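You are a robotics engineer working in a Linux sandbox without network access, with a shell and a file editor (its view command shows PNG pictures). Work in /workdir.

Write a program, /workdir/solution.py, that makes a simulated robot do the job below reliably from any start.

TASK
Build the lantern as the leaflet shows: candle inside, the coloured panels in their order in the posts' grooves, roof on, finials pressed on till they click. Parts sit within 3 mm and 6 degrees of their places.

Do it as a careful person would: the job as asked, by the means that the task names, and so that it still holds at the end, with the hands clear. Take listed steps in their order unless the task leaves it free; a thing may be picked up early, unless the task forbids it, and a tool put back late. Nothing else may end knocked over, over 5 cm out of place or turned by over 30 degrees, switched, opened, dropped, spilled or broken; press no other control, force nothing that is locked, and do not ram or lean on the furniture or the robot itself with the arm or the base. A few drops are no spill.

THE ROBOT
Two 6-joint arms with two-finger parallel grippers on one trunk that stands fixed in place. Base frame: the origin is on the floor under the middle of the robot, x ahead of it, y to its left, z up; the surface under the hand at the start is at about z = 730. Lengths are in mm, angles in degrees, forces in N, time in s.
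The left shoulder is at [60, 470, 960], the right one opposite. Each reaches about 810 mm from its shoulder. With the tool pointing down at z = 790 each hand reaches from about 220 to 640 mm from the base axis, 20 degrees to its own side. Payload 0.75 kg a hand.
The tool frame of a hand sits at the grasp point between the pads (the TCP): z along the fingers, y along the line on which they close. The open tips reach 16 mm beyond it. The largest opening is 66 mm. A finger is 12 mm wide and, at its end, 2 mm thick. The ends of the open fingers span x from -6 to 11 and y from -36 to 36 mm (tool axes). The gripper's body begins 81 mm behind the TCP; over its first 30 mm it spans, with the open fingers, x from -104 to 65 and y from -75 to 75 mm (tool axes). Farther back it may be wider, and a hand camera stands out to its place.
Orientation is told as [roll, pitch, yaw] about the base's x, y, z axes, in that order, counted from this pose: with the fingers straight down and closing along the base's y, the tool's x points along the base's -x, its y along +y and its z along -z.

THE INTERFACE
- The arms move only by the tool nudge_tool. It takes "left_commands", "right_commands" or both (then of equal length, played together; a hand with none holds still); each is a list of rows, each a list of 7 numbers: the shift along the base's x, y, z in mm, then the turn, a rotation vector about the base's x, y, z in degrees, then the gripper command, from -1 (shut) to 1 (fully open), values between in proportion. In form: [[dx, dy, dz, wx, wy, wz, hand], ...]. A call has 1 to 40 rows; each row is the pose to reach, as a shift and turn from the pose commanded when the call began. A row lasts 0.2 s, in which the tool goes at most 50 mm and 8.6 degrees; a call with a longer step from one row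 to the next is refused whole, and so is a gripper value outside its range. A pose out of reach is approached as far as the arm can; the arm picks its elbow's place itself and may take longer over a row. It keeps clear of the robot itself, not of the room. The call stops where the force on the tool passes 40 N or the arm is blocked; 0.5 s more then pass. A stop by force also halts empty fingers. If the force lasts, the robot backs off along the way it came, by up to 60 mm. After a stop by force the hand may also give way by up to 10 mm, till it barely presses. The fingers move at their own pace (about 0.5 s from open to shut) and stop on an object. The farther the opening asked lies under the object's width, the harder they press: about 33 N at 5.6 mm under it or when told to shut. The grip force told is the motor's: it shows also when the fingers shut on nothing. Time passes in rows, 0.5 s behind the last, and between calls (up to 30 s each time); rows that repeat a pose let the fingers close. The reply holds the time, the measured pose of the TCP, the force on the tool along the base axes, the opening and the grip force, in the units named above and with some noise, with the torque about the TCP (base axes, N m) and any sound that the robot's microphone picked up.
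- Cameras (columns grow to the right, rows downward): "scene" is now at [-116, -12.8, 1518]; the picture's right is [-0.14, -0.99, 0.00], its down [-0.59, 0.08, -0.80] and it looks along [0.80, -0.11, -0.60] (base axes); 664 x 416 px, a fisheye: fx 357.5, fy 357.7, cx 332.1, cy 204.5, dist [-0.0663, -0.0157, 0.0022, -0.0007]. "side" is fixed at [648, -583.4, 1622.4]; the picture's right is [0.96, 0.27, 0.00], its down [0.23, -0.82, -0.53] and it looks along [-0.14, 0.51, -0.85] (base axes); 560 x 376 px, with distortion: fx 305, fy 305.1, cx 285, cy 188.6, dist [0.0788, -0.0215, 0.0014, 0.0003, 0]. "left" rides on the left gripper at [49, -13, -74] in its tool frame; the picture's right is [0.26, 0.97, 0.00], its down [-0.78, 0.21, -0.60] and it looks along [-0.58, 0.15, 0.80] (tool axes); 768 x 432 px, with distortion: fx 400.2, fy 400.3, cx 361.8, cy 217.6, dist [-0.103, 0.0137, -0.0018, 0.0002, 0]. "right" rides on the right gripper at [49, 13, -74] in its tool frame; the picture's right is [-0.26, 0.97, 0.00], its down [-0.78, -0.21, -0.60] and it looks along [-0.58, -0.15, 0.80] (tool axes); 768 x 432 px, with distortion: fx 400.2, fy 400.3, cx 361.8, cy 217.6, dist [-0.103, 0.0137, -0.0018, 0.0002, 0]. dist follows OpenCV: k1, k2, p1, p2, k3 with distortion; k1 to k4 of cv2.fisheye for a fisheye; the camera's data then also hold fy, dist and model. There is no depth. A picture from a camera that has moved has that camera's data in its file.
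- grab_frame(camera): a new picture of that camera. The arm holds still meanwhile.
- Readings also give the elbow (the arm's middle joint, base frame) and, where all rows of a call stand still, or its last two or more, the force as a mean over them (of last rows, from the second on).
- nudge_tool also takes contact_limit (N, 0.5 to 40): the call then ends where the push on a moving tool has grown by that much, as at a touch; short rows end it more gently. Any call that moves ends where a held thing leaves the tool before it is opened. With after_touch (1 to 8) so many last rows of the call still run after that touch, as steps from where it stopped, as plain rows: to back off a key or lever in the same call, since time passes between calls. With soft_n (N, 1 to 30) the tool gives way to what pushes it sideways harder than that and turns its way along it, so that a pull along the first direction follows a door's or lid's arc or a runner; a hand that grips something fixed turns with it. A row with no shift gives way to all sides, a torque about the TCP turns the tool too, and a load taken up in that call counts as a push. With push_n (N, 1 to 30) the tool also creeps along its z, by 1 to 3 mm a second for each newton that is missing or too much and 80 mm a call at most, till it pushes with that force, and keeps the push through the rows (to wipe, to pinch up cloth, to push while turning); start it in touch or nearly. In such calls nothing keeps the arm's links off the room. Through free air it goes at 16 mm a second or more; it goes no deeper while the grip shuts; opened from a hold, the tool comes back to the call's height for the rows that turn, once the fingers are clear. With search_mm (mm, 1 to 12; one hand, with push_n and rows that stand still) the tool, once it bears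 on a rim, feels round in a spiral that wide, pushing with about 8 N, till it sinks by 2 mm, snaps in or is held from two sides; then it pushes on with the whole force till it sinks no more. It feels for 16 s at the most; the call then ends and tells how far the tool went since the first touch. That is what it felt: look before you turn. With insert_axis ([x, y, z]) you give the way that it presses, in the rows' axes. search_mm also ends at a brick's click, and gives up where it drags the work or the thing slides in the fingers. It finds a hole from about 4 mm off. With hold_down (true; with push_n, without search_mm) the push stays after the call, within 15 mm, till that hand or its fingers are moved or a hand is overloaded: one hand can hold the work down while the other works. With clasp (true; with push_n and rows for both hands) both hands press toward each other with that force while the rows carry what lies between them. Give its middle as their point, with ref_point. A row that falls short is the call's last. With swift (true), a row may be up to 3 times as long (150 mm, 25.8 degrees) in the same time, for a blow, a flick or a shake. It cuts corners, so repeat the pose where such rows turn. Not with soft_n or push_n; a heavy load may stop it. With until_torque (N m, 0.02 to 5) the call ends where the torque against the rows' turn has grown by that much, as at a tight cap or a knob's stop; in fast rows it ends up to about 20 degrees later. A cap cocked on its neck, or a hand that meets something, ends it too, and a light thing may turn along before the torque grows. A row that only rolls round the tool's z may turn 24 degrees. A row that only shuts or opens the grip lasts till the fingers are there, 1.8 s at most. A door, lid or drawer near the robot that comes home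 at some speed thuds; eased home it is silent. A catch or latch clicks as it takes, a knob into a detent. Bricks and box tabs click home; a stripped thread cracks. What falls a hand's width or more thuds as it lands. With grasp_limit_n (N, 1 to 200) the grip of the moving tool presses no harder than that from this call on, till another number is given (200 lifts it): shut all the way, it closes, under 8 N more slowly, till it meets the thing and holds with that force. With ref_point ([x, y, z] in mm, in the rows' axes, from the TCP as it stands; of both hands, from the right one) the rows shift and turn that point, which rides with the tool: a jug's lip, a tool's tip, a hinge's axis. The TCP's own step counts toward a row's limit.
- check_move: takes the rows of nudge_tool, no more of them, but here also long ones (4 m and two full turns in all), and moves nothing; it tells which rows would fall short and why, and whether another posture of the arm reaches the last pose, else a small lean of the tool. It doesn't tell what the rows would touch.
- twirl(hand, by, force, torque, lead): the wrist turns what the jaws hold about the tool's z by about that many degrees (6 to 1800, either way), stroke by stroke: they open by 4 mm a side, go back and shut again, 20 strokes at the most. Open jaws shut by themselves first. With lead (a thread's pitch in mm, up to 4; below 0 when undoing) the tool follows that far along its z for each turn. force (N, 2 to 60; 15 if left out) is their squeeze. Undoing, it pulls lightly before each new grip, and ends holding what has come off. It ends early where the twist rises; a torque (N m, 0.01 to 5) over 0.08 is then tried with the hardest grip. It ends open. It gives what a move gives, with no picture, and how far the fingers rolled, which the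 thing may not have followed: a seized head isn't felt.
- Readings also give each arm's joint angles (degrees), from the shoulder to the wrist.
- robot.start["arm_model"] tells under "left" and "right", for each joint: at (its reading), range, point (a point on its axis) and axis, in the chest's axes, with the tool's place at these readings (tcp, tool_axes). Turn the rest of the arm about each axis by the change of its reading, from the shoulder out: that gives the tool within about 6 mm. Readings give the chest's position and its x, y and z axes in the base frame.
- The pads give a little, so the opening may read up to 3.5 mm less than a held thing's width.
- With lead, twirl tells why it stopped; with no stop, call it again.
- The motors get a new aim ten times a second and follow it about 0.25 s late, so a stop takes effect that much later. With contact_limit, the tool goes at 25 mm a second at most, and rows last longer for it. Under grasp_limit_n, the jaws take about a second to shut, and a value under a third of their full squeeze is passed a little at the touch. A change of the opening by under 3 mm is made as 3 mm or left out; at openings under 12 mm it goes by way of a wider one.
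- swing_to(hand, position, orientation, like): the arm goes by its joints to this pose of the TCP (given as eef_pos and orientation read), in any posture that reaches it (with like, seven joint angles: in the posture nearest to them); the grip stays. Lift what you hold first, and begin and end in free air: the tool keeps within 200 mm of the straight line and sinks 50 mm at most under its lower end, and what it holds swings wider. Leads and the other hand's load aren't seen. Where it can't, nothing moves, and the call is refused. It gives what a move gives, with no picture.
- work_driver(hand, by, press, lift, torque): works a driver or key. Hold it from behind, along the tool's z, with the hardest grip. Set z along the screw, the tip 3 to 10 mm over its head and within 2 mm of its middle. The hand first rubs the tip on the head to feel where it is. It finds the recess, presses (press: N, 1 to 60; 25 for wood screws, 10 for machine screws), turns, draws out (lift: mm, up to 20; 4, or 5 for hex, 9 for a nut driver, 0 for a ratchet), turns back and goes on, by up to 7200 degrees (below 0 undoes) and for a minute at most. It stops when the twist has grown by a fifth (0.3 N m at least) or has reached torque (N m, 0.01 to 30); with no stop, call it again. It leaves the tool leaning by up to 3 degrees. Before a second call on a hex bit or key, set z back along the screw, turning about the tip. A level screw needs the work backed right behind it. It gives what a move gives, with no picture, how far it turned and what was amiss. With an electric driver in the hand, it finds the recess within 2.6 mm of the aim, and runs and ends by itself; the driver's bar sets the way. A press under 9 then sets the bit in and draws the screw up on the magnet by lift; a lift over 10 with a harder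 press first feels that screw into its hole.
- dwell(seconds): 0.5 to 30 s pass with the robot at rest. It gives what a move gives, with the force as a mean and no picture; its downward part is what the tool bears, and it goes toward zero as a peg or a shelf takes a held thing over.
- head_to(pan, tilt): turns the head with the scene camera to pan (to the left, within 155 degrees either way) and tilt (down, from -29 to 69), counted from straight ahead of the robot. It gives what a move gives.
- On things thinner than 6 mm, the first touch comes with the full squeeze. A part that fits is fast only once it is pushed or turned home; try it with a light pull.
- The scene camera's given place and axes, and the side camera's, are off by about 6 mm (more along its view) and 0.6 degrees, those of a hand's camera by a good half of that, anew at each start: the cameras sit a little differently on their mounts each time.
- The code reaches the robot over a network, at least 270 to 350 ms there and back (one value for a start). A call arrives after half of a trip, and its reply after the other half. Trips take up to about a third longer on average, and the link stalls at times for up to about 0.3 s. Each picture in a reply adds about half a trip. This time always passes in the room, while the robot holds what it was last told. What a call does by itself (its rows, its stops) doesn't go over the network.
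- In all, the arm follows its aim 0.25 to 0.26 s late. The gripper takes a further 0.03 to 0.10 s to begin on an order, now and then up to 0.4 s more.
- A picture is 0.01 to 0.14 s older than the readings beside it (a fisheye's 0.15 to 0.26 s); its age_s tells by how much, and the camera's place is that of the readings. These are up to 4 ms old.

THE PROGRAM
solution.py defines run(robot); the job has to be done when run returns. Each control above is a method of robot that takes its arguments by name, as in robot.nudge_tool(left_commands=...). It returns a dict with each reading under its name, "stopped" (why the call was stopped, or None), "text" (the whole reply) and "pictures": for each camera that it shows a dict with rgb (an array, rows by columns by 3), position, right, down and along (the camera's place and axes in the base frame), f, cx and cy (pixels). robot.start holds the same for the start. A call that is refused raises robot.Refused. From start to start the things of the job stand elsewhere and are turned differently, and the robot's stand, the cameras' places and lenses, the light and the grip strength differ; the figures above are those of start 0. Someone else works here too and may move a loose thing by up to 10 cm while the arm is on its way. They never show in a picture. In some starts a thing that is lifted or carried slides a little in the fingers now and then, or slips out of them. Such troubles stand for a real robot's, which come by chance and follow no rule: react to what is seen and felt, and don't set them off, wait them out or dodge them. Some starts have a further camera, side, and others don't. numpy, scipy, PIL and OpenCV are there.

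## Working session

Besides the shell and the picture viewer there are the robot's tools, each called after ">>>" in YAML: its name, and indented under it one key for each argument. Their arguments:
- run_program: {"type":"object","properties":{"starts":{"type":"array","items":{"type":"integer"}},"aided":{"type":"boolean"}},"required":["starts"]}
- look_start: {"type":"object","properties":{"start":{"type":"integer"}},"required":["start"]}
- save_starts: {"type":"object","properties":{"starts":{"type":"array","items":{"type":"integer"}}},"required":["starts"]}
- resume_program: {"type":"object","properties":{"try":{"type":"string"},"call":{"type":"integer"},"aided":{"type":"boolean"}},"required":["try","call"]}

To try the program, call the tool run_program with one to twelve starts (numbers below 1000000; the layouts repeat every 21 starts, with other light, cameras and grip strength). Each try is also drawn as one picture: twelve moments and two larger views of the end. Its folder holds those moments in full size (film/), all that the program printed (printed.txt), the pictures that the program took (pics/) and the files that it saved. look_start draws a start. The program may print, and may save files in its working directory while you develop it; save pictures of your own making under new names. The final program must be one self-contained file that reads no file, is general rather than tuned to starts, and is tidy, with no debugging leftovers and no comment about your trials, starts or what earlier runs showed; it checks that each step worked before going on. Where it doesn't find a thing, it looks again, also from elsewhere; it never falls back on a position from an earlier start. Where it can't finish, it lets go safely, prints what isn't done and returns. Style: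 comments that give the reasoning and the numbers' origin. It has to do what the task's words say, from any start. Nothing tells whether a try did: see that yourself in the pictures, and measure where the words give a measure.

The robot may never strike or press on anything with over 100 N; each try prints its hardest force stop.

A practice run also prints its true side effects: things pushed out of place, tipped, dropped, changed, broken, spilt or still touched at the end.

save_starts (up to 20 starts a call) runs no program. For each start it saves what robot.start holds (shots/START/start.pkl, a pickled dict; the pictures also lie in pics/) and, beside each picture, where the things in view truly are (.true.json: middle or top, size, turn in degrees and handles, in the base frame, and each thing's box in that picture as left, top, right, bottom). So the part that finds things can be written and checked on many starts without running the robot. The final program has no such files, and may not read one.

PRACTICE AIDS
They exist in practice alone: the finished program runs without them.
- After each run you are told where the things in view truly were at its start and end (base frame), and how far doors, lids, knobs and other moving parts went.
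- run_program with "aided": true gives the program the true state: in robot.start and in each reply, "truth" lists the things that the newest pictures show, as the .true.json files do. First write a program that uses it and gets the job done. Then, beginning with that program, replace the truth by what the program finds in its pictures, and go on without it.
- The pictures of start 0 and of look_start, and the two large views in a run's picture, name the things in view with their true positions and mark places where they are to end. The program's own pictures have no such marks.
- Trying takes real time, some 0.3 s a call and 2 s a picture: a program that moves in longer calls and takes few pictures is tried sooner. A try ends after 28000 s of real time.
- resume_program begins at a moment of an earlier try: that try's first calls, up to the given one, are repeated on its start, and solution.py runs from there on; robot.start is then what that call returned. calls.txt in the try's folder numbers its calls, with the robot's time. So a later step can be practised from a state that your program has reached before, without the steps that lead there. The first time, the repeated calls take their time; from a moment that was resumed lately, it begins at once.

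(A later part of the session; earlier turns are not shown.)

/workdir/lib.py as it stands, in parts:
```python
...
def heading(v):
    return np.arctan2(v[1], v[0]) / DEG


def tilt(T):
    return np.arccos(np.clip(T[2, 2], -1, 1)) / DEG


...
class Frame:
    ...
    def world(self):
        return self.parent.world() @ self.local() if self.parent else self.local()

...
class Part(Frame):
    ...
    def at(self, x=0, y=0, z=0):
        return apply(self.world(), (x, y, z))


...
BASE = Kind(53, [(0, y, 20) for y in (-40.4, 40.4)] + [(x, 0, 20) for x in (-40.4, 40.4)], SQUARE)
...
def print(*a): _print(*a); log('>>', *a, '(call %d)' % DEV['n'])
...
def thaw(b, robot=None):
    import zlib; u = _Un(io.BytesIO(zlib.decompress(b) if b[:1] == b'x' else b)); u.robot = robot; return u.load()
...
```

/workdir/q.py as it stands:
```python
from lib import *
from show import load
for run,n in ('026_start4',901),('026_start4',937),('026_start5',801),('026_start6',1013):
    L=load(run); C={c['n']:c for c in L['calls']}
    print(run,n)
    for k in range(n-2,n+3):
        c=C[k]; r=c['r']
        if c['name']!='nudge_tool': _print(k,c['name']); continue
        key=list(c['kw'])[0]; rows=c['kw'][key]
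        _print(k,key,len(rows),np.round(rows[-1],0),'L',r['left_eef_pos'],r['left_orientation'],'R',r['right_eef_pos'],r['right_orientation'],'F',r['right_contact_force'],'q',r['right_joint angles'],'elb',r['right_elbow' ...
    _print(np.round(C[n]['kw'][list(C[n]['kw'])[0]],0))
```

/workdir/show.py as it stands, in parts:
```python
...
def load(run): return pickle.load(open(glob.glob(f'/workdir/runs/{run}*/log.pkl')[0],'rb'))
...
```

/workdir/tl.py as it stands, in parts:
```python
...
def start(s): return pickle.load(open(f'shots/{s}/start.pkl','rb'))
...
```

```bash
cd /workdir && sed -i 's/_print/sys.stdout.write("\\n"); __import__("builtins").print/g' q.py && python3 q.py | grep -v '^$' | cut -c1-330; sed -n 1030,1056p runs/026_start4/dev.txt | cut -c1-200
```

```text
026_start4 901
899 left_commands 9 [ 4. -3. 49. -1. -1. -0. -1.] L [521.5, 124.8, 782.0] [-2.3, -4.2, -42.0] R [290.0, -341.1, 1042.2] [0.2, -0.5, 16.7] F [0.7, -0.1, -0.1] q [29.2, -18.2, 0.0, 112.4, 0.1, 85.4, 12.4] elb [28.0, -488.0, 1263.9] [287.0, 306.0, 1082.0] 1590.8
900 left_commands 21 [-270. -177.  145.   -1.   -0.  -16.   -1.] L [262.3, -56.9, 933.8] [-2.1, -6.0, -58.0] R [290.0, -341.1, 1042.1] [0.2, -0.4, 16.7] F [-0.5, 0.1, 0.4] q [29.2, -18.2, 0.0, 112.4, 0.1, 85.4, 12.4] elb [28.0, -488.0, 1263.9] [147.9, 244.0, 1145.9] 1595.9
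901 right_commands 15 [-136.  218.  -95.   21.  -33.   27.    1.] L [262.1, -56.7, 934.2] [-2.1, -6.1, -58.0] R [171.9, -260.1, 950.9] [-1.1, -37.2, 41.5] F [-0.2, 0.4, -3.0] q [82.0, -38.5, 0.0, 152.5, -36.7, 42.9, 63.1] elb [41.1, -609.0, 1231.9] [147.9, 244.0, 1147.1] 1599.3
902 left_commands 3 [ 0. -1.  7. -0. -0. -0. -1.] L [261.8, -55.6, 937.8] [-2.0, -5.8, -58.0] R [172.9, -260.7, 952.5] [-1.2, -36.9, 40.9] F [-1.8, -1.1, -2.4] q [81.6, -38.3, 0.0, 151.9, -36.2, 43.6, 62.7] elb [40.0, -608.3, 1231.9] [147.9, 244.0, 1147.1] 1600.8
903 left_commands 2 [ -4.   1. -12.   1.   1.   0.  -1.] L [260.0, -55.6, 932.2] [-2.4, -5.6, -57.9] R [173.0, -260.5, 952.8] [-1.2, -36.9, 40.9] F [-1.0, -1.9, -2.4] q [81.6, -38.3, 0.0, 151.9, -36.1, 43.6, 62.7] elb [40.0, -608.3, 1231.9] [147.9, 244.0, 1147.1] 1602.1
[[  -0.    1.   -1.   -0.   -0.    0.    1.]
 [ -11.   10.  -13.   -2.   -5.    1.    1.]
 [ -22.   20.  -24.   -3.  -10.    2.    1.]
 [ -32.   29.  -34.   -2.  -15.    4.    1.]
 [ -44.   39.  -43.   -0.  -20.    7.    1.]
 [ -57.   50.  -52.    2.  -25.   10.    1.]
 [ -72.   60.  -61.    6.  -28.   13.    1.]
 [ -89.   71.  -70.   11.  -31.   17.    1.]
 [-109.   80.  -79.   17.  -33.   21.    1.]
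 [-133.   87.  -89.   22.  -34.   26.    1.]
 [-132.  113.  -88.   21.  -33.   27.    1.]
 [-133.  138.  -85.   21.  -33.   27.    1.]
 [-133.  165.  -85.   21.  -33.   27.    1.]
 [-134.  191.  -89.   21.  -33.   27.    1.]
 [-136.  218.  -95.   21.  -33.   27.    1.]]
026_start4 937
935 left_commands 9 [-3.  5. 65. -2. -1. -0.  0.] L [256.2, -48.3, 942.9] [-3.2, -6.8, -58.3] R [156.9, -125.1, 950.8] [1.6, -39.8, 42.1] F [-0.9, 0.2, 0.4] q [88.7, -10.8, 0.0, 133.4, -48.1, 36.7, 80.3] elb [59.9, -468.0, 1266.1] [143.9, 256.1, 1161.9] 1641.6
936 grab_frame
937 right_commands 16 [ 140. -217.   80.  -22.   33.  -25.    1.] L [257.2, -48.2, 944.9] [-3.3, -7.0, -58.2] R [159.3, -247.5, 957.1] [1.4, -39.8, 42.6] F [-1.6, -2.1, -2.7] q [86.3, -38.9, 0.0, 152.5, -39.6, 41.7, 67.7] elb [50.9, -612.0, 1230.9] [143.9, 256.9, 1163.1] 1645.0
938 left_commands 17 [ 27. 389.  68.   6.   5.  41.   0.] L [285.9, 338.0, 1021.3] [-1.9, 0.2, -17.9] R [159.6, -244.9, 960.2] [1.9, -40.2, 42.3] F [-0.8, 0.4, -0.4] q [86.3, -38.8, 0.0, 152.0, -39.7, 41.6, 67.7] elb [51.0, -611.0, 1231.0] [29.2, 487.1, 1264.0] 1663.6
939 right_commands 10 [ 56. 148.  18. -25.  19.  14.   1.] L [284.7, 339.3, 1019.8] [-1.9, 0.3, -17.8] R [215.8, -99.4, 977.0] [0.0, -9.2, 57.2] F [-1.8, -5.2, -2.3] q [68.0, 4.3, 0.0, 101.3, -1.9, 65.4, 11.4] elb [91.1, -393.9, 1254.7] [28.0, 488.0, 1263.8] 1666.5
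[[   2.   -3.    9.    1.   -0.   -0.    1.]
 [   3.  -30.   14.    1.   -0.   -0.    1.]
 [   4.  -57.   17.    1.   -0.   -0.    1.]
 [   4.  -83.   16.    1.   -0.   -0.    1.]
 [   3. -108.   12.    1.   -0.   -0.    1.]
 [   3. -133.    5.    1.   -0.   -0.    1.]
 [  14. -135.    7.   -2.   -0.   -3.    1.]
 [  26. -138.   10.   -5.    0.   -6.    1.]
 [  47. -147.   18.   -9.    2.  -11.    1.]
 [  64. -157.   26.  -13.    4.  -16.    1.]
 [  80. -168.   34.  -17.    8.  -19.    1.]
 [  93. -178.   42.  -20.   12.  -22.    1.]
 [ 105. -188.   50.  -22.   17.  -24.    1.]
 [ 117. -198.   59.  -23.   23.  -25.    1.]
 [ 128. -207.   69.  -23.   28.  -26.    1.]
 [ 140. -217.   80.  -22.   33.  -25.    1.]]
026_start5 801
799 left_commands 9 [ 5. -3. 47. -1. -1.  0. -1.] L [521.8, 126.2, 783.1] [1.2, -7.0, -48.8] R [290.7, -343.5, 1038.9] [1.8, 1.1, 19.4] F [0.0, -0.3, -0.6] q [27.3, -17.3, 0.0, 112.2, 2.0, 86.0, 7.7] elb [31.0, -485.0, 1264.0] [280.0, 306.9, 1096.0] 1442.5
800 left_commands 21 [-263. -180.  134.   -0.   -1.  -14.   -1.] L [267.6, -60.0, 933.2] [2.3, -9.4, -62.6] R [290.7, -343.5, 1038.9] [1.8, 1.1, 19.4] F [-0.2, 0.1, 0.4] q [27.3, -17.3, 0.0, 112.2, 2.0, 86.0, 7.7] elb [31.0, -485.0, 1264.0] [141.9, 246.0, 1151.0] 1447.6
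801 right_commands 15 [-131.  201.  -96.   19.  -34.   25.    1.] L [267.1, -59.8, 931.6] [2.4, -9.4, -62.7] R [196.9, -286.0, 964.3] [-5.1, -30.1, 38.0] F [-1.9, -1.7, -4.0] q [70.8, -38.4, 0.0, 147.1, -26.3, 51.1, 47.1] elb [13.9, -602.0, 1232.0] [142.2, 245.9, 1152.0] 1450.8
802 left_commands 3 [ 0. -1. 15. -1. -0. -0. -1.] L [266.7, -59.1, 935.1] [2.3, -9.1, -62.6] R [197.8, -286.2, 964.7] [-5.0, -30.1, 37.9] F [-2.2, -1.8, -2.9] q [70.6, -38.4, 0.0, 146.9, -26.2, 51.2, 46.9] elb [13.1, -602.0, 1232.0] [142.0, 246.0, 1151.0] 1452.3
803 left_commands 2 [-2.  2. -7.  0.  0. -0. -1.] L [265.4, -58.1, 930.3] [2.0, -8.8, -63.0] R [198.0, -286.0, 965.1] [-5.0, -30.1, 37.8] F [-0.8, -1.5, -2.9] q [70.5, -38.4, 0.0, 146.9, -26.2, 51.2, 46.9] elb [13.1, -602.0, 1232.0] [142.0, 246.0, 1152.1] 1453.6
[[  -1.    0.   -2.   -0.    0.    0.    1.]
 [ -14.    9.  -13.   -2.   -5.    1.    1.]
 [ -26.   17.  -24.   -3.  -10.    2.    1.]
 [ -38.   25.  -34.   -2.  -15.    4.    1.]
 [ -50.   33.  -43.   -1.  -19.    7.    1.]
 [ -63.   41.  -53.    2.  -24.   10.    1.]
 [ -77.   49.  -61.    5.  -28.   13.    1.]
 [ -93.   58.  -71.   10.  -31.   16.    1.]
 [-111.   65.  -80.   15.  -33.   20.    1.]
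 [-131.   71.  -90.   21.  -34.   25.    1.]
 [-130.   97.  -88.   19.  -34.   25.    1.]
 [-129.  122.  -85.   19.  -34.   25.    1.]
 [-129.  148.  -86.   19.  -34.   25.    1.]
 [-130.  175.  -89.   19.  -34.   25.    1.]
 [-131.  201.  -96.   19.  -34.   25.    1.]]
026_start6 1013
1011 left_commands 9 [ 3. -2. 40. -1. -1.  0. -1.] L [517.6, 123.2, 788.9] [-3.7, -11.0, -40.8] R [288.5, -345.4, 1037.1] [-0.9, -0.5, 20.6] F [0.8, 1.0, 0.2] q [29.4, -18.7, 0.0, 113.7, -1.0, 84.6, 8.8] elb [25.0, -490.0, 1263.0] [276.0, 316.1, 1111.9] 1762.2
1012 left_commands 21 [-268. -194.  149.   -2.   -2.  -46.   -1.] L [262.0, -77.6, 941.6] [-3.3, -14.1, -86.5] R [288.5, -345.4, 1037.2] [-0.9, -0.5, 20.6] F [0.2, 1.4, -0.1] q [29.4, -18.7, 0.0, 113.7, -1.0, 84.6, 8.8] elb [25.0, -490.0, 1263.0] [154.0, 248.1, 1148.0] 1767.3
1013 right_commands 14 [-129.  207.  -87.   21.  -32.   27.    1.] L [260.7, -77.3, 941.7] [-3.4, -14.2, -86.5] R [208.0, -289.6, 976.5] [-6.2, -29.4, 38.7] F [-2.2, -1.6, -3.5] q [66.8, -38.5, 0.0, 144.4, -24.0, 52.9, 40.6] elb [5.0, -599.0, 1232.0] [152.8, 248.1, 1148.9] 1770.2
1014 left_commands 3 [ 0. -0.  7. -0. -0.  0. -1.] L [260.1, -76.3, 946.9] [-3.5, -13.9, -86.7] R [208.6, -289.4, 977.4] [-6.1, -29.4, 38.5] F [-2.3, -0.6, -3.0] q [66.6, -38.5, 0.0, 144.2, -23.9, 53.0, 40.6] elb [4.0, -599.0, 1232.2] [153.1, 249.0, 1149.2] 1771.7
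1015 left_commands 2 [ -1.   4. -10.   0.  -0.   0.  -1.] L [260.6, -73.2, 929.6] [-3.4, -13.1, -86.3] R [208.8, -289.3, 977.7] [-6.1, -29.5, 38.5] F [-2.1, -0.1, -2.7] q [66.6, -38.5, 0.0, 144.2, -23.9, 53.1, 40.6] elb [4.0, -598.0, 1232.0] [152.9, 248.0, 1149.2] 1773.0
[[   0.    1.    0.    0.   -0.    0.    1.]
 [ -13.   11.  -11.   -1.   -6.    2.    1.]
 [ -25.   21.  -21.   -1.  -11.    4.    1.]
 [ -38.   30.  -31.    0.  -16.    6.    1.]
 [ -52.   40.  -40.    3.  -21.   10.    1.]
 [ -67.   49.  -49.    7.  -26.   13.    1.]
 [ -84.   59.  -58.   11.  -29.   17.    1.]
 [-103.   68.  -68.   17.  -31.   22.    1.]
 [-126.   75.  -78.   23.  -33.   27.    1.]
 [-124.  101.  -77.   21.  -32.   27.    1.]
 [-124.  126.  -75.   21.  -32.   27.    1.]
 [-124.  153.  -76.   21.  -32.   27.    1.]
 [-126.  180.  -80.   21.  -32.   27.    1.]
 [-129.  207.  -87.   21.  -32.   27.    1.]]
   pic 193 roof: True found 0.79 surprise 1.1 n 90 move [-0.1  0.2  0.2  0.1  0.   0.2] 
   pic 193 post: True found 0.92 surprise 0.2 n 39 move [-0.1  0.  -0.  -0.   0.1  0. ] 
   pic 192 finial: True found 0.93 surprise 0.4 n 34 move [ 0.3  0.3 -0.3  0.3 -0.   0. ] 
   pic 193 finial: True found 0.88 surprise 1.5 n 71 move [-0.2 -0.1 -0.2 -0.2 -0.  -0. ] 
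   look off [-1.1  1.5  6.5 -0.6 -0.8 -0.4] h 6.5 a 1.9 F [  3.5 -10.9   1.4] call 923
   steer off [ 0.2  0.5 10.  -0.6 -0.6 -0.2] h 10.0 a 0.6 F [-4.4 11.6 -0.4] call 924
   pic 194 base: True found 0.88 surprise 0.1 n 136 move [-0.1 -0.   0.  -0.   0.  -0. ] 
   pic 194 roof: True found 0.80 surprise 1.0 n 315 move [ 0.4 -0.1 -0.2  0.  -0.1  0. ] 
   pic 194 post: True found 0.68 surprise 1.7 n 115 move [-0.   0.1 -0.1 -0.1 -0.7  1.1] 
   pic 195 base: not in view
   pic 195 roof: True found 0.74 surprise 1.0 n 103 move [ 0.1  0.4 -0.1 -0.   0.   0. ] 
   pic 195 post: True found 0.94 surprise 1.1 n 30 move [-0.1 -0.  -0.1 -0.3  0.5 -0.1] 
   pic 194 finial: True found 0.87 surprise 0.5 n 35 move [ 0.   0.  -0.1 -0.4  0.6 -0. ] 
   pic 195 finial: True found 0.79 surprise 0.4 n 73 move [ 0.   0.  -0.  -0.1 -0.2 -0. ] 
   look off [ 0.1  0.7 10.2 -0.1 -0.1 -0.2] h 10.2 a 0.7 F [-4.4 11.6 -0.4] call 926
   steer off [ 1.  -1.4  6.7  0.1 -0.1 -0. ] h 6.7 a 1.7 F [-3.2  9.6  0. ] call 927
   steer off [ 0.6 -2.3  6.3 -0.1 -0.1  0.1] h 6.3 a 2.4 F [ 2.7 -3.5  1.6] call 928
   pic 196 base: True found 0.86 surprise 0.3 n 136 move [-0.   0.   0.1 -0.  -0.  -0. ] 
   pic 196 roof: True found 0.79 surprise 1.2 n 307 move [ 0.4 -0.1 -0.1 -0.2  0.1  0.3] 
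   pic 196 post: True found 0.58 surprise 0.8 n 104 move [ 0.1 -0.1 -0.   0.1  0.1  0.5] 
   pic 197 base: not in view
   pic 197 roof: True found 0.75 surprise 1.7 n 87 move [-0.6 -0.2  0.   0.2  0.  -0. ] 
   pic 197 post: True found 0.95 surprise 0.6 n 35 move [-0.1 -0.   0.  -0.   0.1 -0.3] 
   pic 196 finial: True found 0.89 surprise 1.2 n 33 move [ 0.2  0.3  0.4  1.4 -1.2  0.1] 
   pic 197 finial: True found 0.84 surprise 2.3 n 72 move [-0.2 -0.3 -0.1 -0.6  0.5  0. ] 
   look off [-0.3 -0.6  6.2 -1.  -0.6  0.2] h 6.2 a 0.6 F [ 2.7 -3.5  1.6] call 930
   steer off [ 0.4 -1.4  2.8 -0.9 -0.8  0.2] h 2.8 a 1.5 F [ 1.3 -5.6  3.8] call 931
```

```bash
cd /workdir && cat > q.py <<'E'
from lib import *
from show import load
from builtins import print
import tl
s=tl.start(0)
print([j['range'] for j in s['arm_model']['right']['joints']] if 'joints' in s['arm_model']['right'] else s['arm_model']['right'])
for run in '026_start1 026_start4 026_start5 026_start6 026_start7 026_start8 025_start2 025_start3'.split():
    L=load(run)
    for side in 'left','right':
        Q=np.array([c['r'][side+'_joint angles'] for c in L['calls'] if side+'_joint angles' in c['r']])
        E=np.array([c['r'][side+'_elbow'] for c in L['calls'] if side+'_elbow' in c['r']])
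        print(run,side,Q.min(0),Q.max(0),E.min(0),E.max(0))
E
python3 q.py; grep -n -B22 -A6 "red panel does not sit" runs/026_start6/dev.txt | cut -c1-170 | head -70
```

```text
{'at': [42.59, 15.41, 0.0, 81.32, 0.01, 83.98, 42.46], 'range': [[-175.0, 175.0], [-104.0, 70.0], [0.0, 0.0], [2.0, 178.0], [-175.0, 175.0], [-105.0, 126.0], [-175.0, 175.0]], 'point': [[60.0, -470.0, -48.1], [60.0, -470.0, 0.0], [60.0, -470.0, 0.0], [161.0, -377.2, 273.4], [307.2, -242.8, 249.9], [380.3, -175.6, 238.2], [379.3, -176.4, 133.5]], 'axis': [[0.0, 0.0, 1.0], [-0.6767, 0.7362, 0.0], [0.0, 0.0, 0.0], [-0.6767, 0.7362, 0.0], [0.7311, 0.6721, -0.1172], [-0.6767, 0.7362, 0.0002], [-0.0093, -0.0082, -0.9999]], 'slides': [False, False, False, False, False, False, False], 'tcp': [378.5, -177.2, 38.5], 'tool_axes': [[-1.0, -0.0014, 0.0085], [-0.0015, 1.0, -0.0082], [-0.0085, -0.0082, -0.9999]]}
026_start1 left [  18.1  -19.7    0.    24.1  -48.9   21.  -117. ] [ 92.9  65.2   0.  135.3  69.4  93.7  92.4] [  20.1  209.1 1031.9] [ 330.  491. 1265.]
026_start1 right [   0.   -22.     0.    36.4  -32.9   21.9 -130.2] [100.4  58.4   0.  134.4  67.7  92.2  75.9] [  11.1 -498.  1065.9] [ 302.1 -233.9 1265.1]
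026_start4 left [  16.1  -20.7    0.    37.5  -47.4   13.5 -117.9] [ 95.3  58.8   0.  129.1  58.9  88.7  96. ] [  14.9  218.  1064.1] [ 319.9  494.2 1264.9]
026_start4 right [   1.2  -38.9    0.    30.8  -48.5   21.2 -156.8] [ 89.1  57.1   0.  152.5 122.4  95.1  80.8] [  14.  -612.  1072.9] [ 316.1 -225.9 1266.2]
026_start5 left [  18.9  -20.4    0.    34.9  -75.8   15.5 -120.1] [ 94.2  60.1   0.  130.3  56.2  92.2 112.9] [  18.1  212.  1058.1] [ 321.   494.  1266.2]
026_start5 right [   1.3  -38.4    0.    36.3  -45.2   22.6 -130.6] [101.4  56.2   0.  147.1  72.   95.7  76.9] [   9.1 -602.  1078.2] [ 319. -231. 1266.]
026_start6 left [   7.4  -22.7    0.    39.8  -64.5   10.7 -119.8] [ 97.6  56.6   0.  127.7  61.9  97.  115.3] [   6.9  216.8 1075.9] [ 312.   499.1 1264.2]
026_start6 right [   2.3  -38.5    0.    31.3  -44.9   21.2 -129.9] [106.1  59.2   0.  151.5  85.  103.7  74.9] [   4. -599. 1062.] [ 311.  -233.9 1265.2]
026_start7 left [  16.1  -22.5    0.    33.4  -53.    22.7 -110.5] [ 89.2  59.4   0.  134.6  48.2 107.1  86.2] [   7.9  207.  1061.1] [ 310.   500.  1265.1]
026_start7 right [   1.   -24.6    0.    33.3  -45.6   12.4 -126. ] [103.2  57.8   0.  135.8  68.4  95.4  81.2] [  -2. -504. 1069.] [ 316.9 -230.  1265.1]
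026_start8 left [  19.3  -20.     0.    32.1  -75.2   14.8 -115.5] [ 92.4  62.4   0.  131.9  56.5 100.  116.4] [  19.1  209.8 1046. ] [ 323.  492. 1266.]
026_start8 right [   4.4  -22.4    0.    33.2  -27.3   22.7 -129.7] [100.9  58.4   0.  138.   95.3  96.5  76.3] [   8.9 -500.  1067. ] [ 306. -239. 1266.]
025_start2 left [  17.8  -22.1    0.    39.5  -45.4   22.2 -112.1] [ 88.3  57.5   0.  138.1  54.4  97.7  88.7] [   9.   215.  1070.9] [ 318.9  497.1 1266. ]
025_start2 right [   7.1  -22.9    0.    33.8  -27.4   19.  -164.1] [ 96.2  57.9   0.  142.6 120.1  96.4  76.3] [   6.1 -500.8 1068.9] [ 301. -226. 1265.]
025_start3 left [  20.6  -22.6    0.    37.5  -77.9   22.7 -100.6] [ 92.2  58.6   0.  137.8  49.6  95.6 118.6] [   8.1  212.1 1065.1] [ 315.1  500.  1264.1]
025_start3 right [   2.   -21.1    0.    31.5  -18.9   23.9 -159.7] [ 96.9  57.    0.  140.1 122.5  99.   75.6] [  14.1 -496.1 1073.9] [ 317.2 -230.  1265. ]
676-   pic 129 base: True found 0.69 surprise 0.5 n 84 move [ 0.4  0.3  0.   0.  -0.  -0.1] 
677-   pic 129 post: False found 0.43 surprise 0.9 n 144 move [ 0.1  0.1 -0.  -0.4  0.8  0.1] 
678-   pic 129 post: True found 0.83 surprise 0.8 n 183 move [ 0.4 -0.3 -0.3  0.1  0.2 -0.1] 
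679-   pic 129 red panel: True found 0.68 surprise 1.2 n 111 move [ 1.2  0.4 -1.2  0.3 -1.   0.1] 
680-   look off [-0.3 -1.4 22.5 -1.1 -0.1  0.3] h 23.3 a 1.5 F [0.8 1.5 2.6] call 620
681-   steer off [ 0.6  0.  14.7 -0.4 -0.1  0.4] h 15.0 a 0.9 F [ 2.2  7.7 -0.4] call 621
682-   steer off [-0.1 -0.7 10.  -0.2 -0.1  0.3] h 10.2 a 0.8 F [2.9 5.9 0.1] call 622
683-   steer off [-0.2  0.6  7.1  0.3 -0.2  0.3] h 7.3 a 0.7 F [3.3 5.6 0.8] call 623
684-   steer off [-0.2  0.2  4.6  0.3 -0.1  0. ] h 4.8 a 0.3 F [-2.1 -2.5  1.7] call 624
685-   steer off [-0.8 -1.1  2.5  0.2 -0.  -0.1] h 2.6 a 1.4 F [-0.2  1.6  2.7] call 625
686-   steer off [ 0.1 -0.5 -1.3  0.4 -0.1 -0.1] h -1.0 a 0.5 F [-0.6  1.4  6.6] call 626
687-   pic 130 base: True found 0.70 surprise 0.4 n 86 move [-0.2  0.2  0.2 -0.   0.   0.1] 
688-   pic 130 post: False found 0.19 surprise 3.0 n 163 move [ 0.3 -0.3 -0.   0.9  2.8  0.3] 
689-   pic 130 post: True found 0.76 surprise 1.5 n 204 move [ 0.   0.2 -0.  -0.1 -0.   0.2] 
690-   pic 130 red panel: True found 0.71 surprise 2.1 n 121 move [-0.  -0.5 -0.1 -0.6  2.4 -1.7] 
691-  RESULT red panel [3.7 3.5]
692-   pic 131 red panel: True found 0.90 surprise 2.3 n 198 move [ 1.7  3.1  0.2  0.7 -3.1  2. ] 
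693-   pic 132 base: True found 0.84 surprise 2.1 n 408 move [-2.  -1.3 -0.6 -0.   0.3 -0. ] 
694-   pic 132 post: True found 0.90 surprise 1.7 n 191 move [ 0.6  0.1 -0.5 -0.   0.3 -1. ] 
695-   pic 132 post: True found 0.73 surprise 2.7 n 243 move [-0.3 -0.4  0.7 -0.2 -0.4 -0.3] 
696-   pic 132 red panel: True found 0.92 surprise 0.3 n 196 move [-0.1  0.1 -0.2 -0.  -0.   0. ] 
697-  RESULT red panel [2.8 0.7]
698:>> Trying again: the red panel does not sit right (call 635)
699-== call 635 t 1102: take red panel
700-  plan red panel [268. -15. 752.] -> [265. -15. 753.] right lean 0 pads [ 0.  0. 97.] yaws 91 91 0.0s
701-   pic 133 red panel: True found 0.92 surprise 1.2 n 197 move [-0.1 -0.7  0.8  0.1 -0.1 -0.1] 
702-   pic 134 red panel: True found 0.69 surprise 4.5 n 206 move [-0.  -8.5  0.1 -0.4  0.   0.4] 
703-  grip 2.9 32.7 call 647
704-== call 648 t 1132: set_in red panel
--
765-   steer off [ 0.2  0.1 19.5 -0.1  0.  -0.1] h 19.5 a 0.3 F [-0.4  1.8  2.2] call 686
766-   steer off [ 0.2  0.2 11.7  0.   0.1 -0.1] h 11.7 a 0.4 F [1.  1.  3.1] call 687
767-   steer off [-0.3  0.2  7.8  0.1  0.1 -0.1] h 7.9 a 0.5 F [0.7 3.  2.8] call 688
768-   steer off [-0.2  0.2  5.   0.1  0.1 -0.1] h 5.1 a 0.4 F [0.2 2.4 2.2] call 689
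769-   steer off [-0.1  0.3  2.   0.1  0.1 -0.1] h 2.1 a 0.4 F [0.2 3.2 2.4] call 690
770-   pic 143 base: not in view
771-   pic 143 post: False found 0.46 surprise 0.3 n 40 move [-0.2  0.3 -0.   0.   0.1 -0. ] 
772-   pic 143 post: True found 0.87 surprise 1.4 n 138 move [ 1.  -0.9 -0.3  0.4  0.1  0.6] 
773-   pic 143 red panel: True found 0.60 surprise 0.9 n 46 move [-1.1 -0.8 -0.6 -0.3  0.4 -0.1] 
774-   look off [-0.3  2.4  1.6  0.6  0.3 -0.7] h 2.0 a 2.5 F [0.2 3.2 2.4] call 691
775-   steer off [ 0.1  2.4 -0.3  0.5 -0.1  0.1] h 0.0 a 2.4 F [ 2.3  6.2 10.4] call 692
776-   pic 144 base: not in view
777-   pic 144 post: True found 0.71 surprise 0.7 n 125 move [ 0.2  0.3 -0.2  0.3  0.2  0. ] 
778-   pic 144 post: True found 0.84 surprise 3.3 n 140 move [ 0.5  0.7 -0.  -0.3 -0.   0.4] 
779-   pic 144 red panel: True found 0.86 surprise 1.2 n 99 move [-0.3  0.2 -0.8 -0.5 -1.3 -0.7] 
780-  RESULT red panel [3.7 0.8]
781-   pic 145 red panel: True found 0.88 surprise 1.9 n 208 move [-0.1  4.6 -0.7  0.5  0.6 -0.5] 
782-   pic 146 base: True found 0.80 surprise 2.5 n 409 move [-1.   1.5 -0.1  0.1  0.1 -1. ] 
783-   pic 146 post: True found 0.92 surprise 3.5 n 180 move [ 0.4  0.4  0.1 -1.8  0.6 -1.5] 
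784-   pic 146 post: True found 0.75 surprise 2.4 n 244 move [-0.4 -0.2  0.5 -0.4 -0.2 -0.2] 
785-   pic 146 red panel: True found 0.92 surprise 0.6 n 197 move [-0.2  0.1 -0.2 -0.   0.1  0.1] 
786-  RESULT red panel [3.5 0.6]
787:>> Trying again: the red panel does not sit right (call 701)
788-== call 701 t 1216: take red panel
789-  plan red panel [265. -17. 751.] -> [262. -18. 753.] right lean 0 pads [ 0.  0. 97.] yaws 92 91 0.0s
790-   pic 147 red panel: True found 0.93 surprise 1.1 n 232 move [-0.3  0.2  0.7  0.2 -0.  -0.1] 
791-   pic 148 red panel: True found 0.57 surprise 1.6 n 230 move [-0.3 -0.3  0.9  0.4  0.3 -0.2] 
792-  grip 2.9 32.7 call 715
793-== call 716 t 1247: set_in red panel
```

View /workdir/runs/026_start4/film.png

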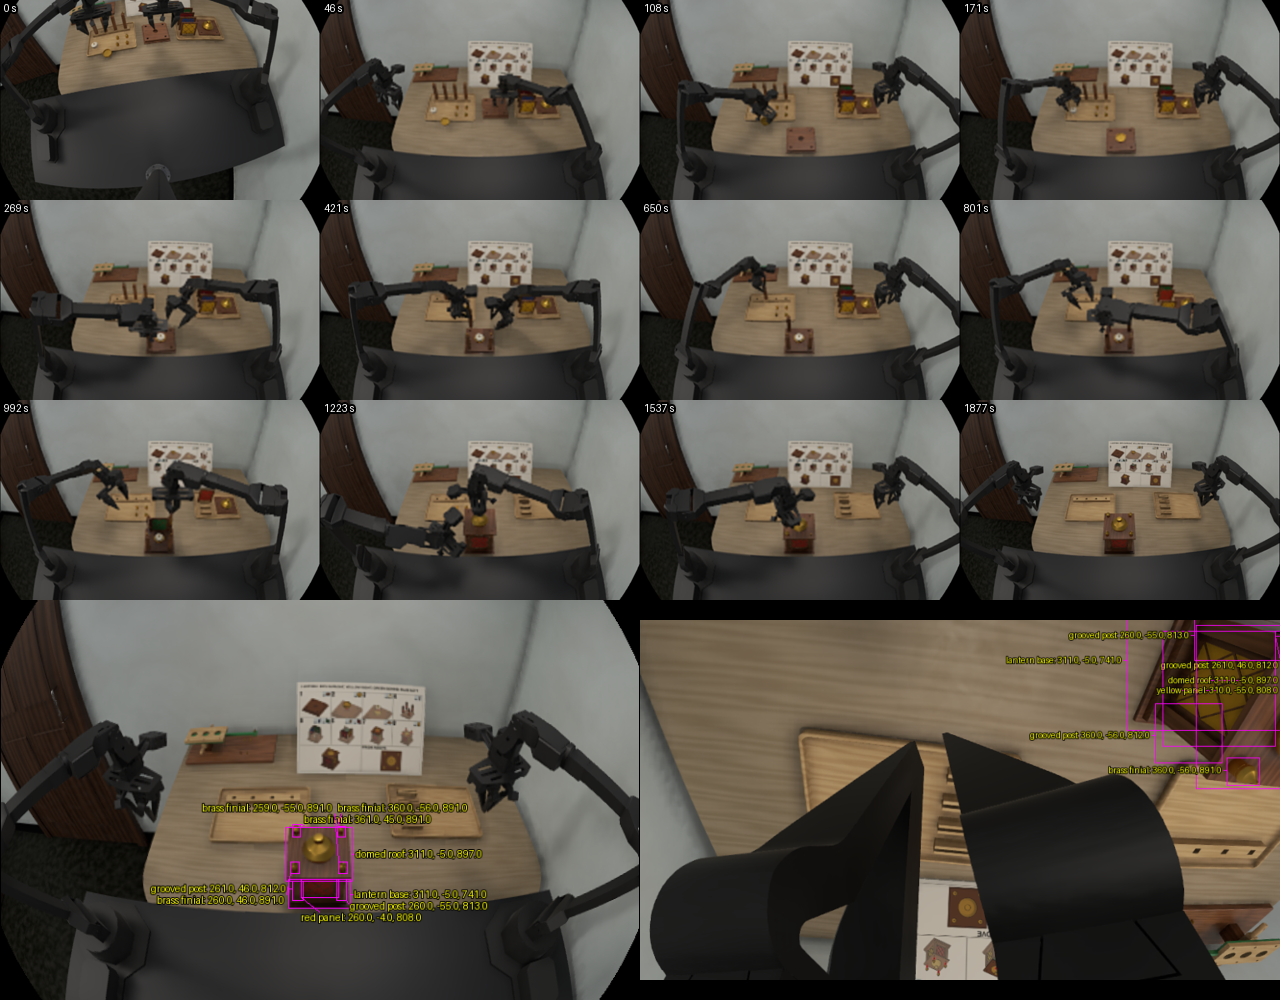

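```bash
cd /workdir && python3 show.py 026_start6 130 132 144 146 -b auto -k 2 && cat > q.py <<'E'
from lib import *
from show import load
from builtins import print
L=load('026_start6')
for i in 128,130,132,144,146,150:
    p=L['pics'][i]; rig=thaw(p['state'])
    print(i,[(t['name'][-10:],t['centre'],t['yaw'],t['tilt']) for t in p['truth'] if 'base' in t['name'] or 'red' in t['name'] or ('post' in t['name'] and t['centre'][0]<300)])
    print('   ',[(q.name,q.at(z=57 if q.kind is not BASE else 11).round(1),round(heading(q.world()[:3,0]),1),round(tilt(q.world()),1)) for q in rig.parts if q.name in('base','red panel') or (q.name=='post' and q.at()[0]<300)])
E
python3 q.py
```

```text
128 [('ntern base', [315.0, -13.0, 741.0], -90.0, 0), ('ooved post', [265.0, 37.0, 813.0], -89.0, 0), ('red panel', [265.0, -13.0, 859.0], -90.0, 1), ('ooved post', [265.0, -63.0, 812.0], 0.0, 0)]
    [('base', array([314.3, -12.7, 741.7]), np.float64(0.6), np.float64(0.3)), ('red panel', array([264.5, -13.2, 860.1]), np.float64(-90.4), np.float64(0.2)), ('post', array([264.5,  36.7, 810.3]), np.float64(-89.0), np.float64(0.3)), ('post', array([265. , -63.4, 810.1]), np.float64(1.8), np.float64(0.4))]
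130 [('ntern base', [315.0, -13.0, 741.0], -90.0, 0), ('ooved post', [265.0, 37.0, 812.0], -89.0, 0), ('red panel', [266.0, -15.0, 808.0], -89.0, 0), ('ooved post', [266.0, -64.0, 812.0], 0.0, 0)]
    [('base', array([314.8, -13. , 741.7]), np.float64(0.5), np.float64(0.3)), ('red panel', array([264. , -14.6, 808.6]), np.float64(-89.4), np.float64(0.9)), ('post', array([264.6,  35.8, 810.3]), np.float64(-88.8), np.float64(0.3)), ('post', array([265.3, -63.8, 810.1]), np.float64(1.7), np.float64(0.3))]
132 [('ntern base', [315.0, -13.0, 741.0], -90.0, 0), ('ooved post', [265.0, 37.0, 812.0], -89.0, 0), ('red panel', [266.0, -15.0, 808.0], -89.0, 0), ('ooved post', [266.0, -64.0, 812.0], 0.0, 0)]
    [('base', array([315.2, -13.5, 741.7]), np.float64(0.6), np.float64(0.3)), ('red panel', array([266.1, -15.5, 808.5]), np.float64(-89.1), np.float64(0.3)), ('post', array([265. ,  35.5, 810.2]), np.float64(-88.5), np.float64(0.2)), ('post', array([265.8, -64.2, 810.1]), np.float64(1.8), np.float64(0.3))]
144 [('ntern base', [314.0, -14.0, 741.0], -89.0, 0), ('ooved post', [263.0, 35.0, 812.0], -91.0, 0), ('red panel', [264.0, -16.0, 808.0], -88.0, 0), ('ooved post', [265.0, -65.0, 812.0], 1.0, 0)]
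    [('base', array([311.3, -17.4, 741.7]), np.float64(2.1), np.float64(0.3)), ('red panel', array([259.5, -17.7, 809.9]), np.float64(-87.2), np.float64(0.7)), ('post', array([259.4,  30.7, 810.2]), np.float64(-91.3), np.float64(0.2)), ('post', array([262.7, -71. , 810.2]), np.float64(4.1), np.float64(1.4))]
146 [('ntern base', [314.0, -14.0, 741.0], -89.0, 0), ('ooved post', [263.0, 35.0, 812.0], -91.0, 0), ('red panel', [264.0, -16.0, 808.0], -88.0, 0), ('ooved post', [265.0, -65.0, 812.0], 1.0, 0)]
    [('base', array([312.9, -17.3, 741.7]), np.float64(2.1), np.float64(0.3)), ('red panel', array([264.4, -16.7, 808.4]), np.float64(-88.3), np.float64(0.1)), ('post', array([261. ,  30.5, 810.3]), np.float64(-90.9), np.float64(0.2)), ('post', array([263.9, -71.1, 810.2]), np.float64(4.3), np.float64(1.7))]
150 [('ntern base', [314.0, -14.0, 741.0], -89.0, 0), ('ooved post', [264.0, 35.0, 812.0], -89.0, 0), ('red panel', [265.0, -16.0, 951.0], -88.0, 0), ('ooved post', [265.0, -65.0, 812.0], -4.0, 0)]
    [('base', array([312.8, -14.9, 741.8]), np.float64(1.3), np.float64(0.4)), ('red panel', array([264.3, -17.2, 953.9]), np.float64(-88.6), np.float64(0.2)), ('post', array([262.1,  33.5, 810.5]), np.float64(-90.0), np.float64(0.6)), ('post', array([264.4, -66.6, 810.4]), np.float64(1.0), np.float64(0.5))]
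```

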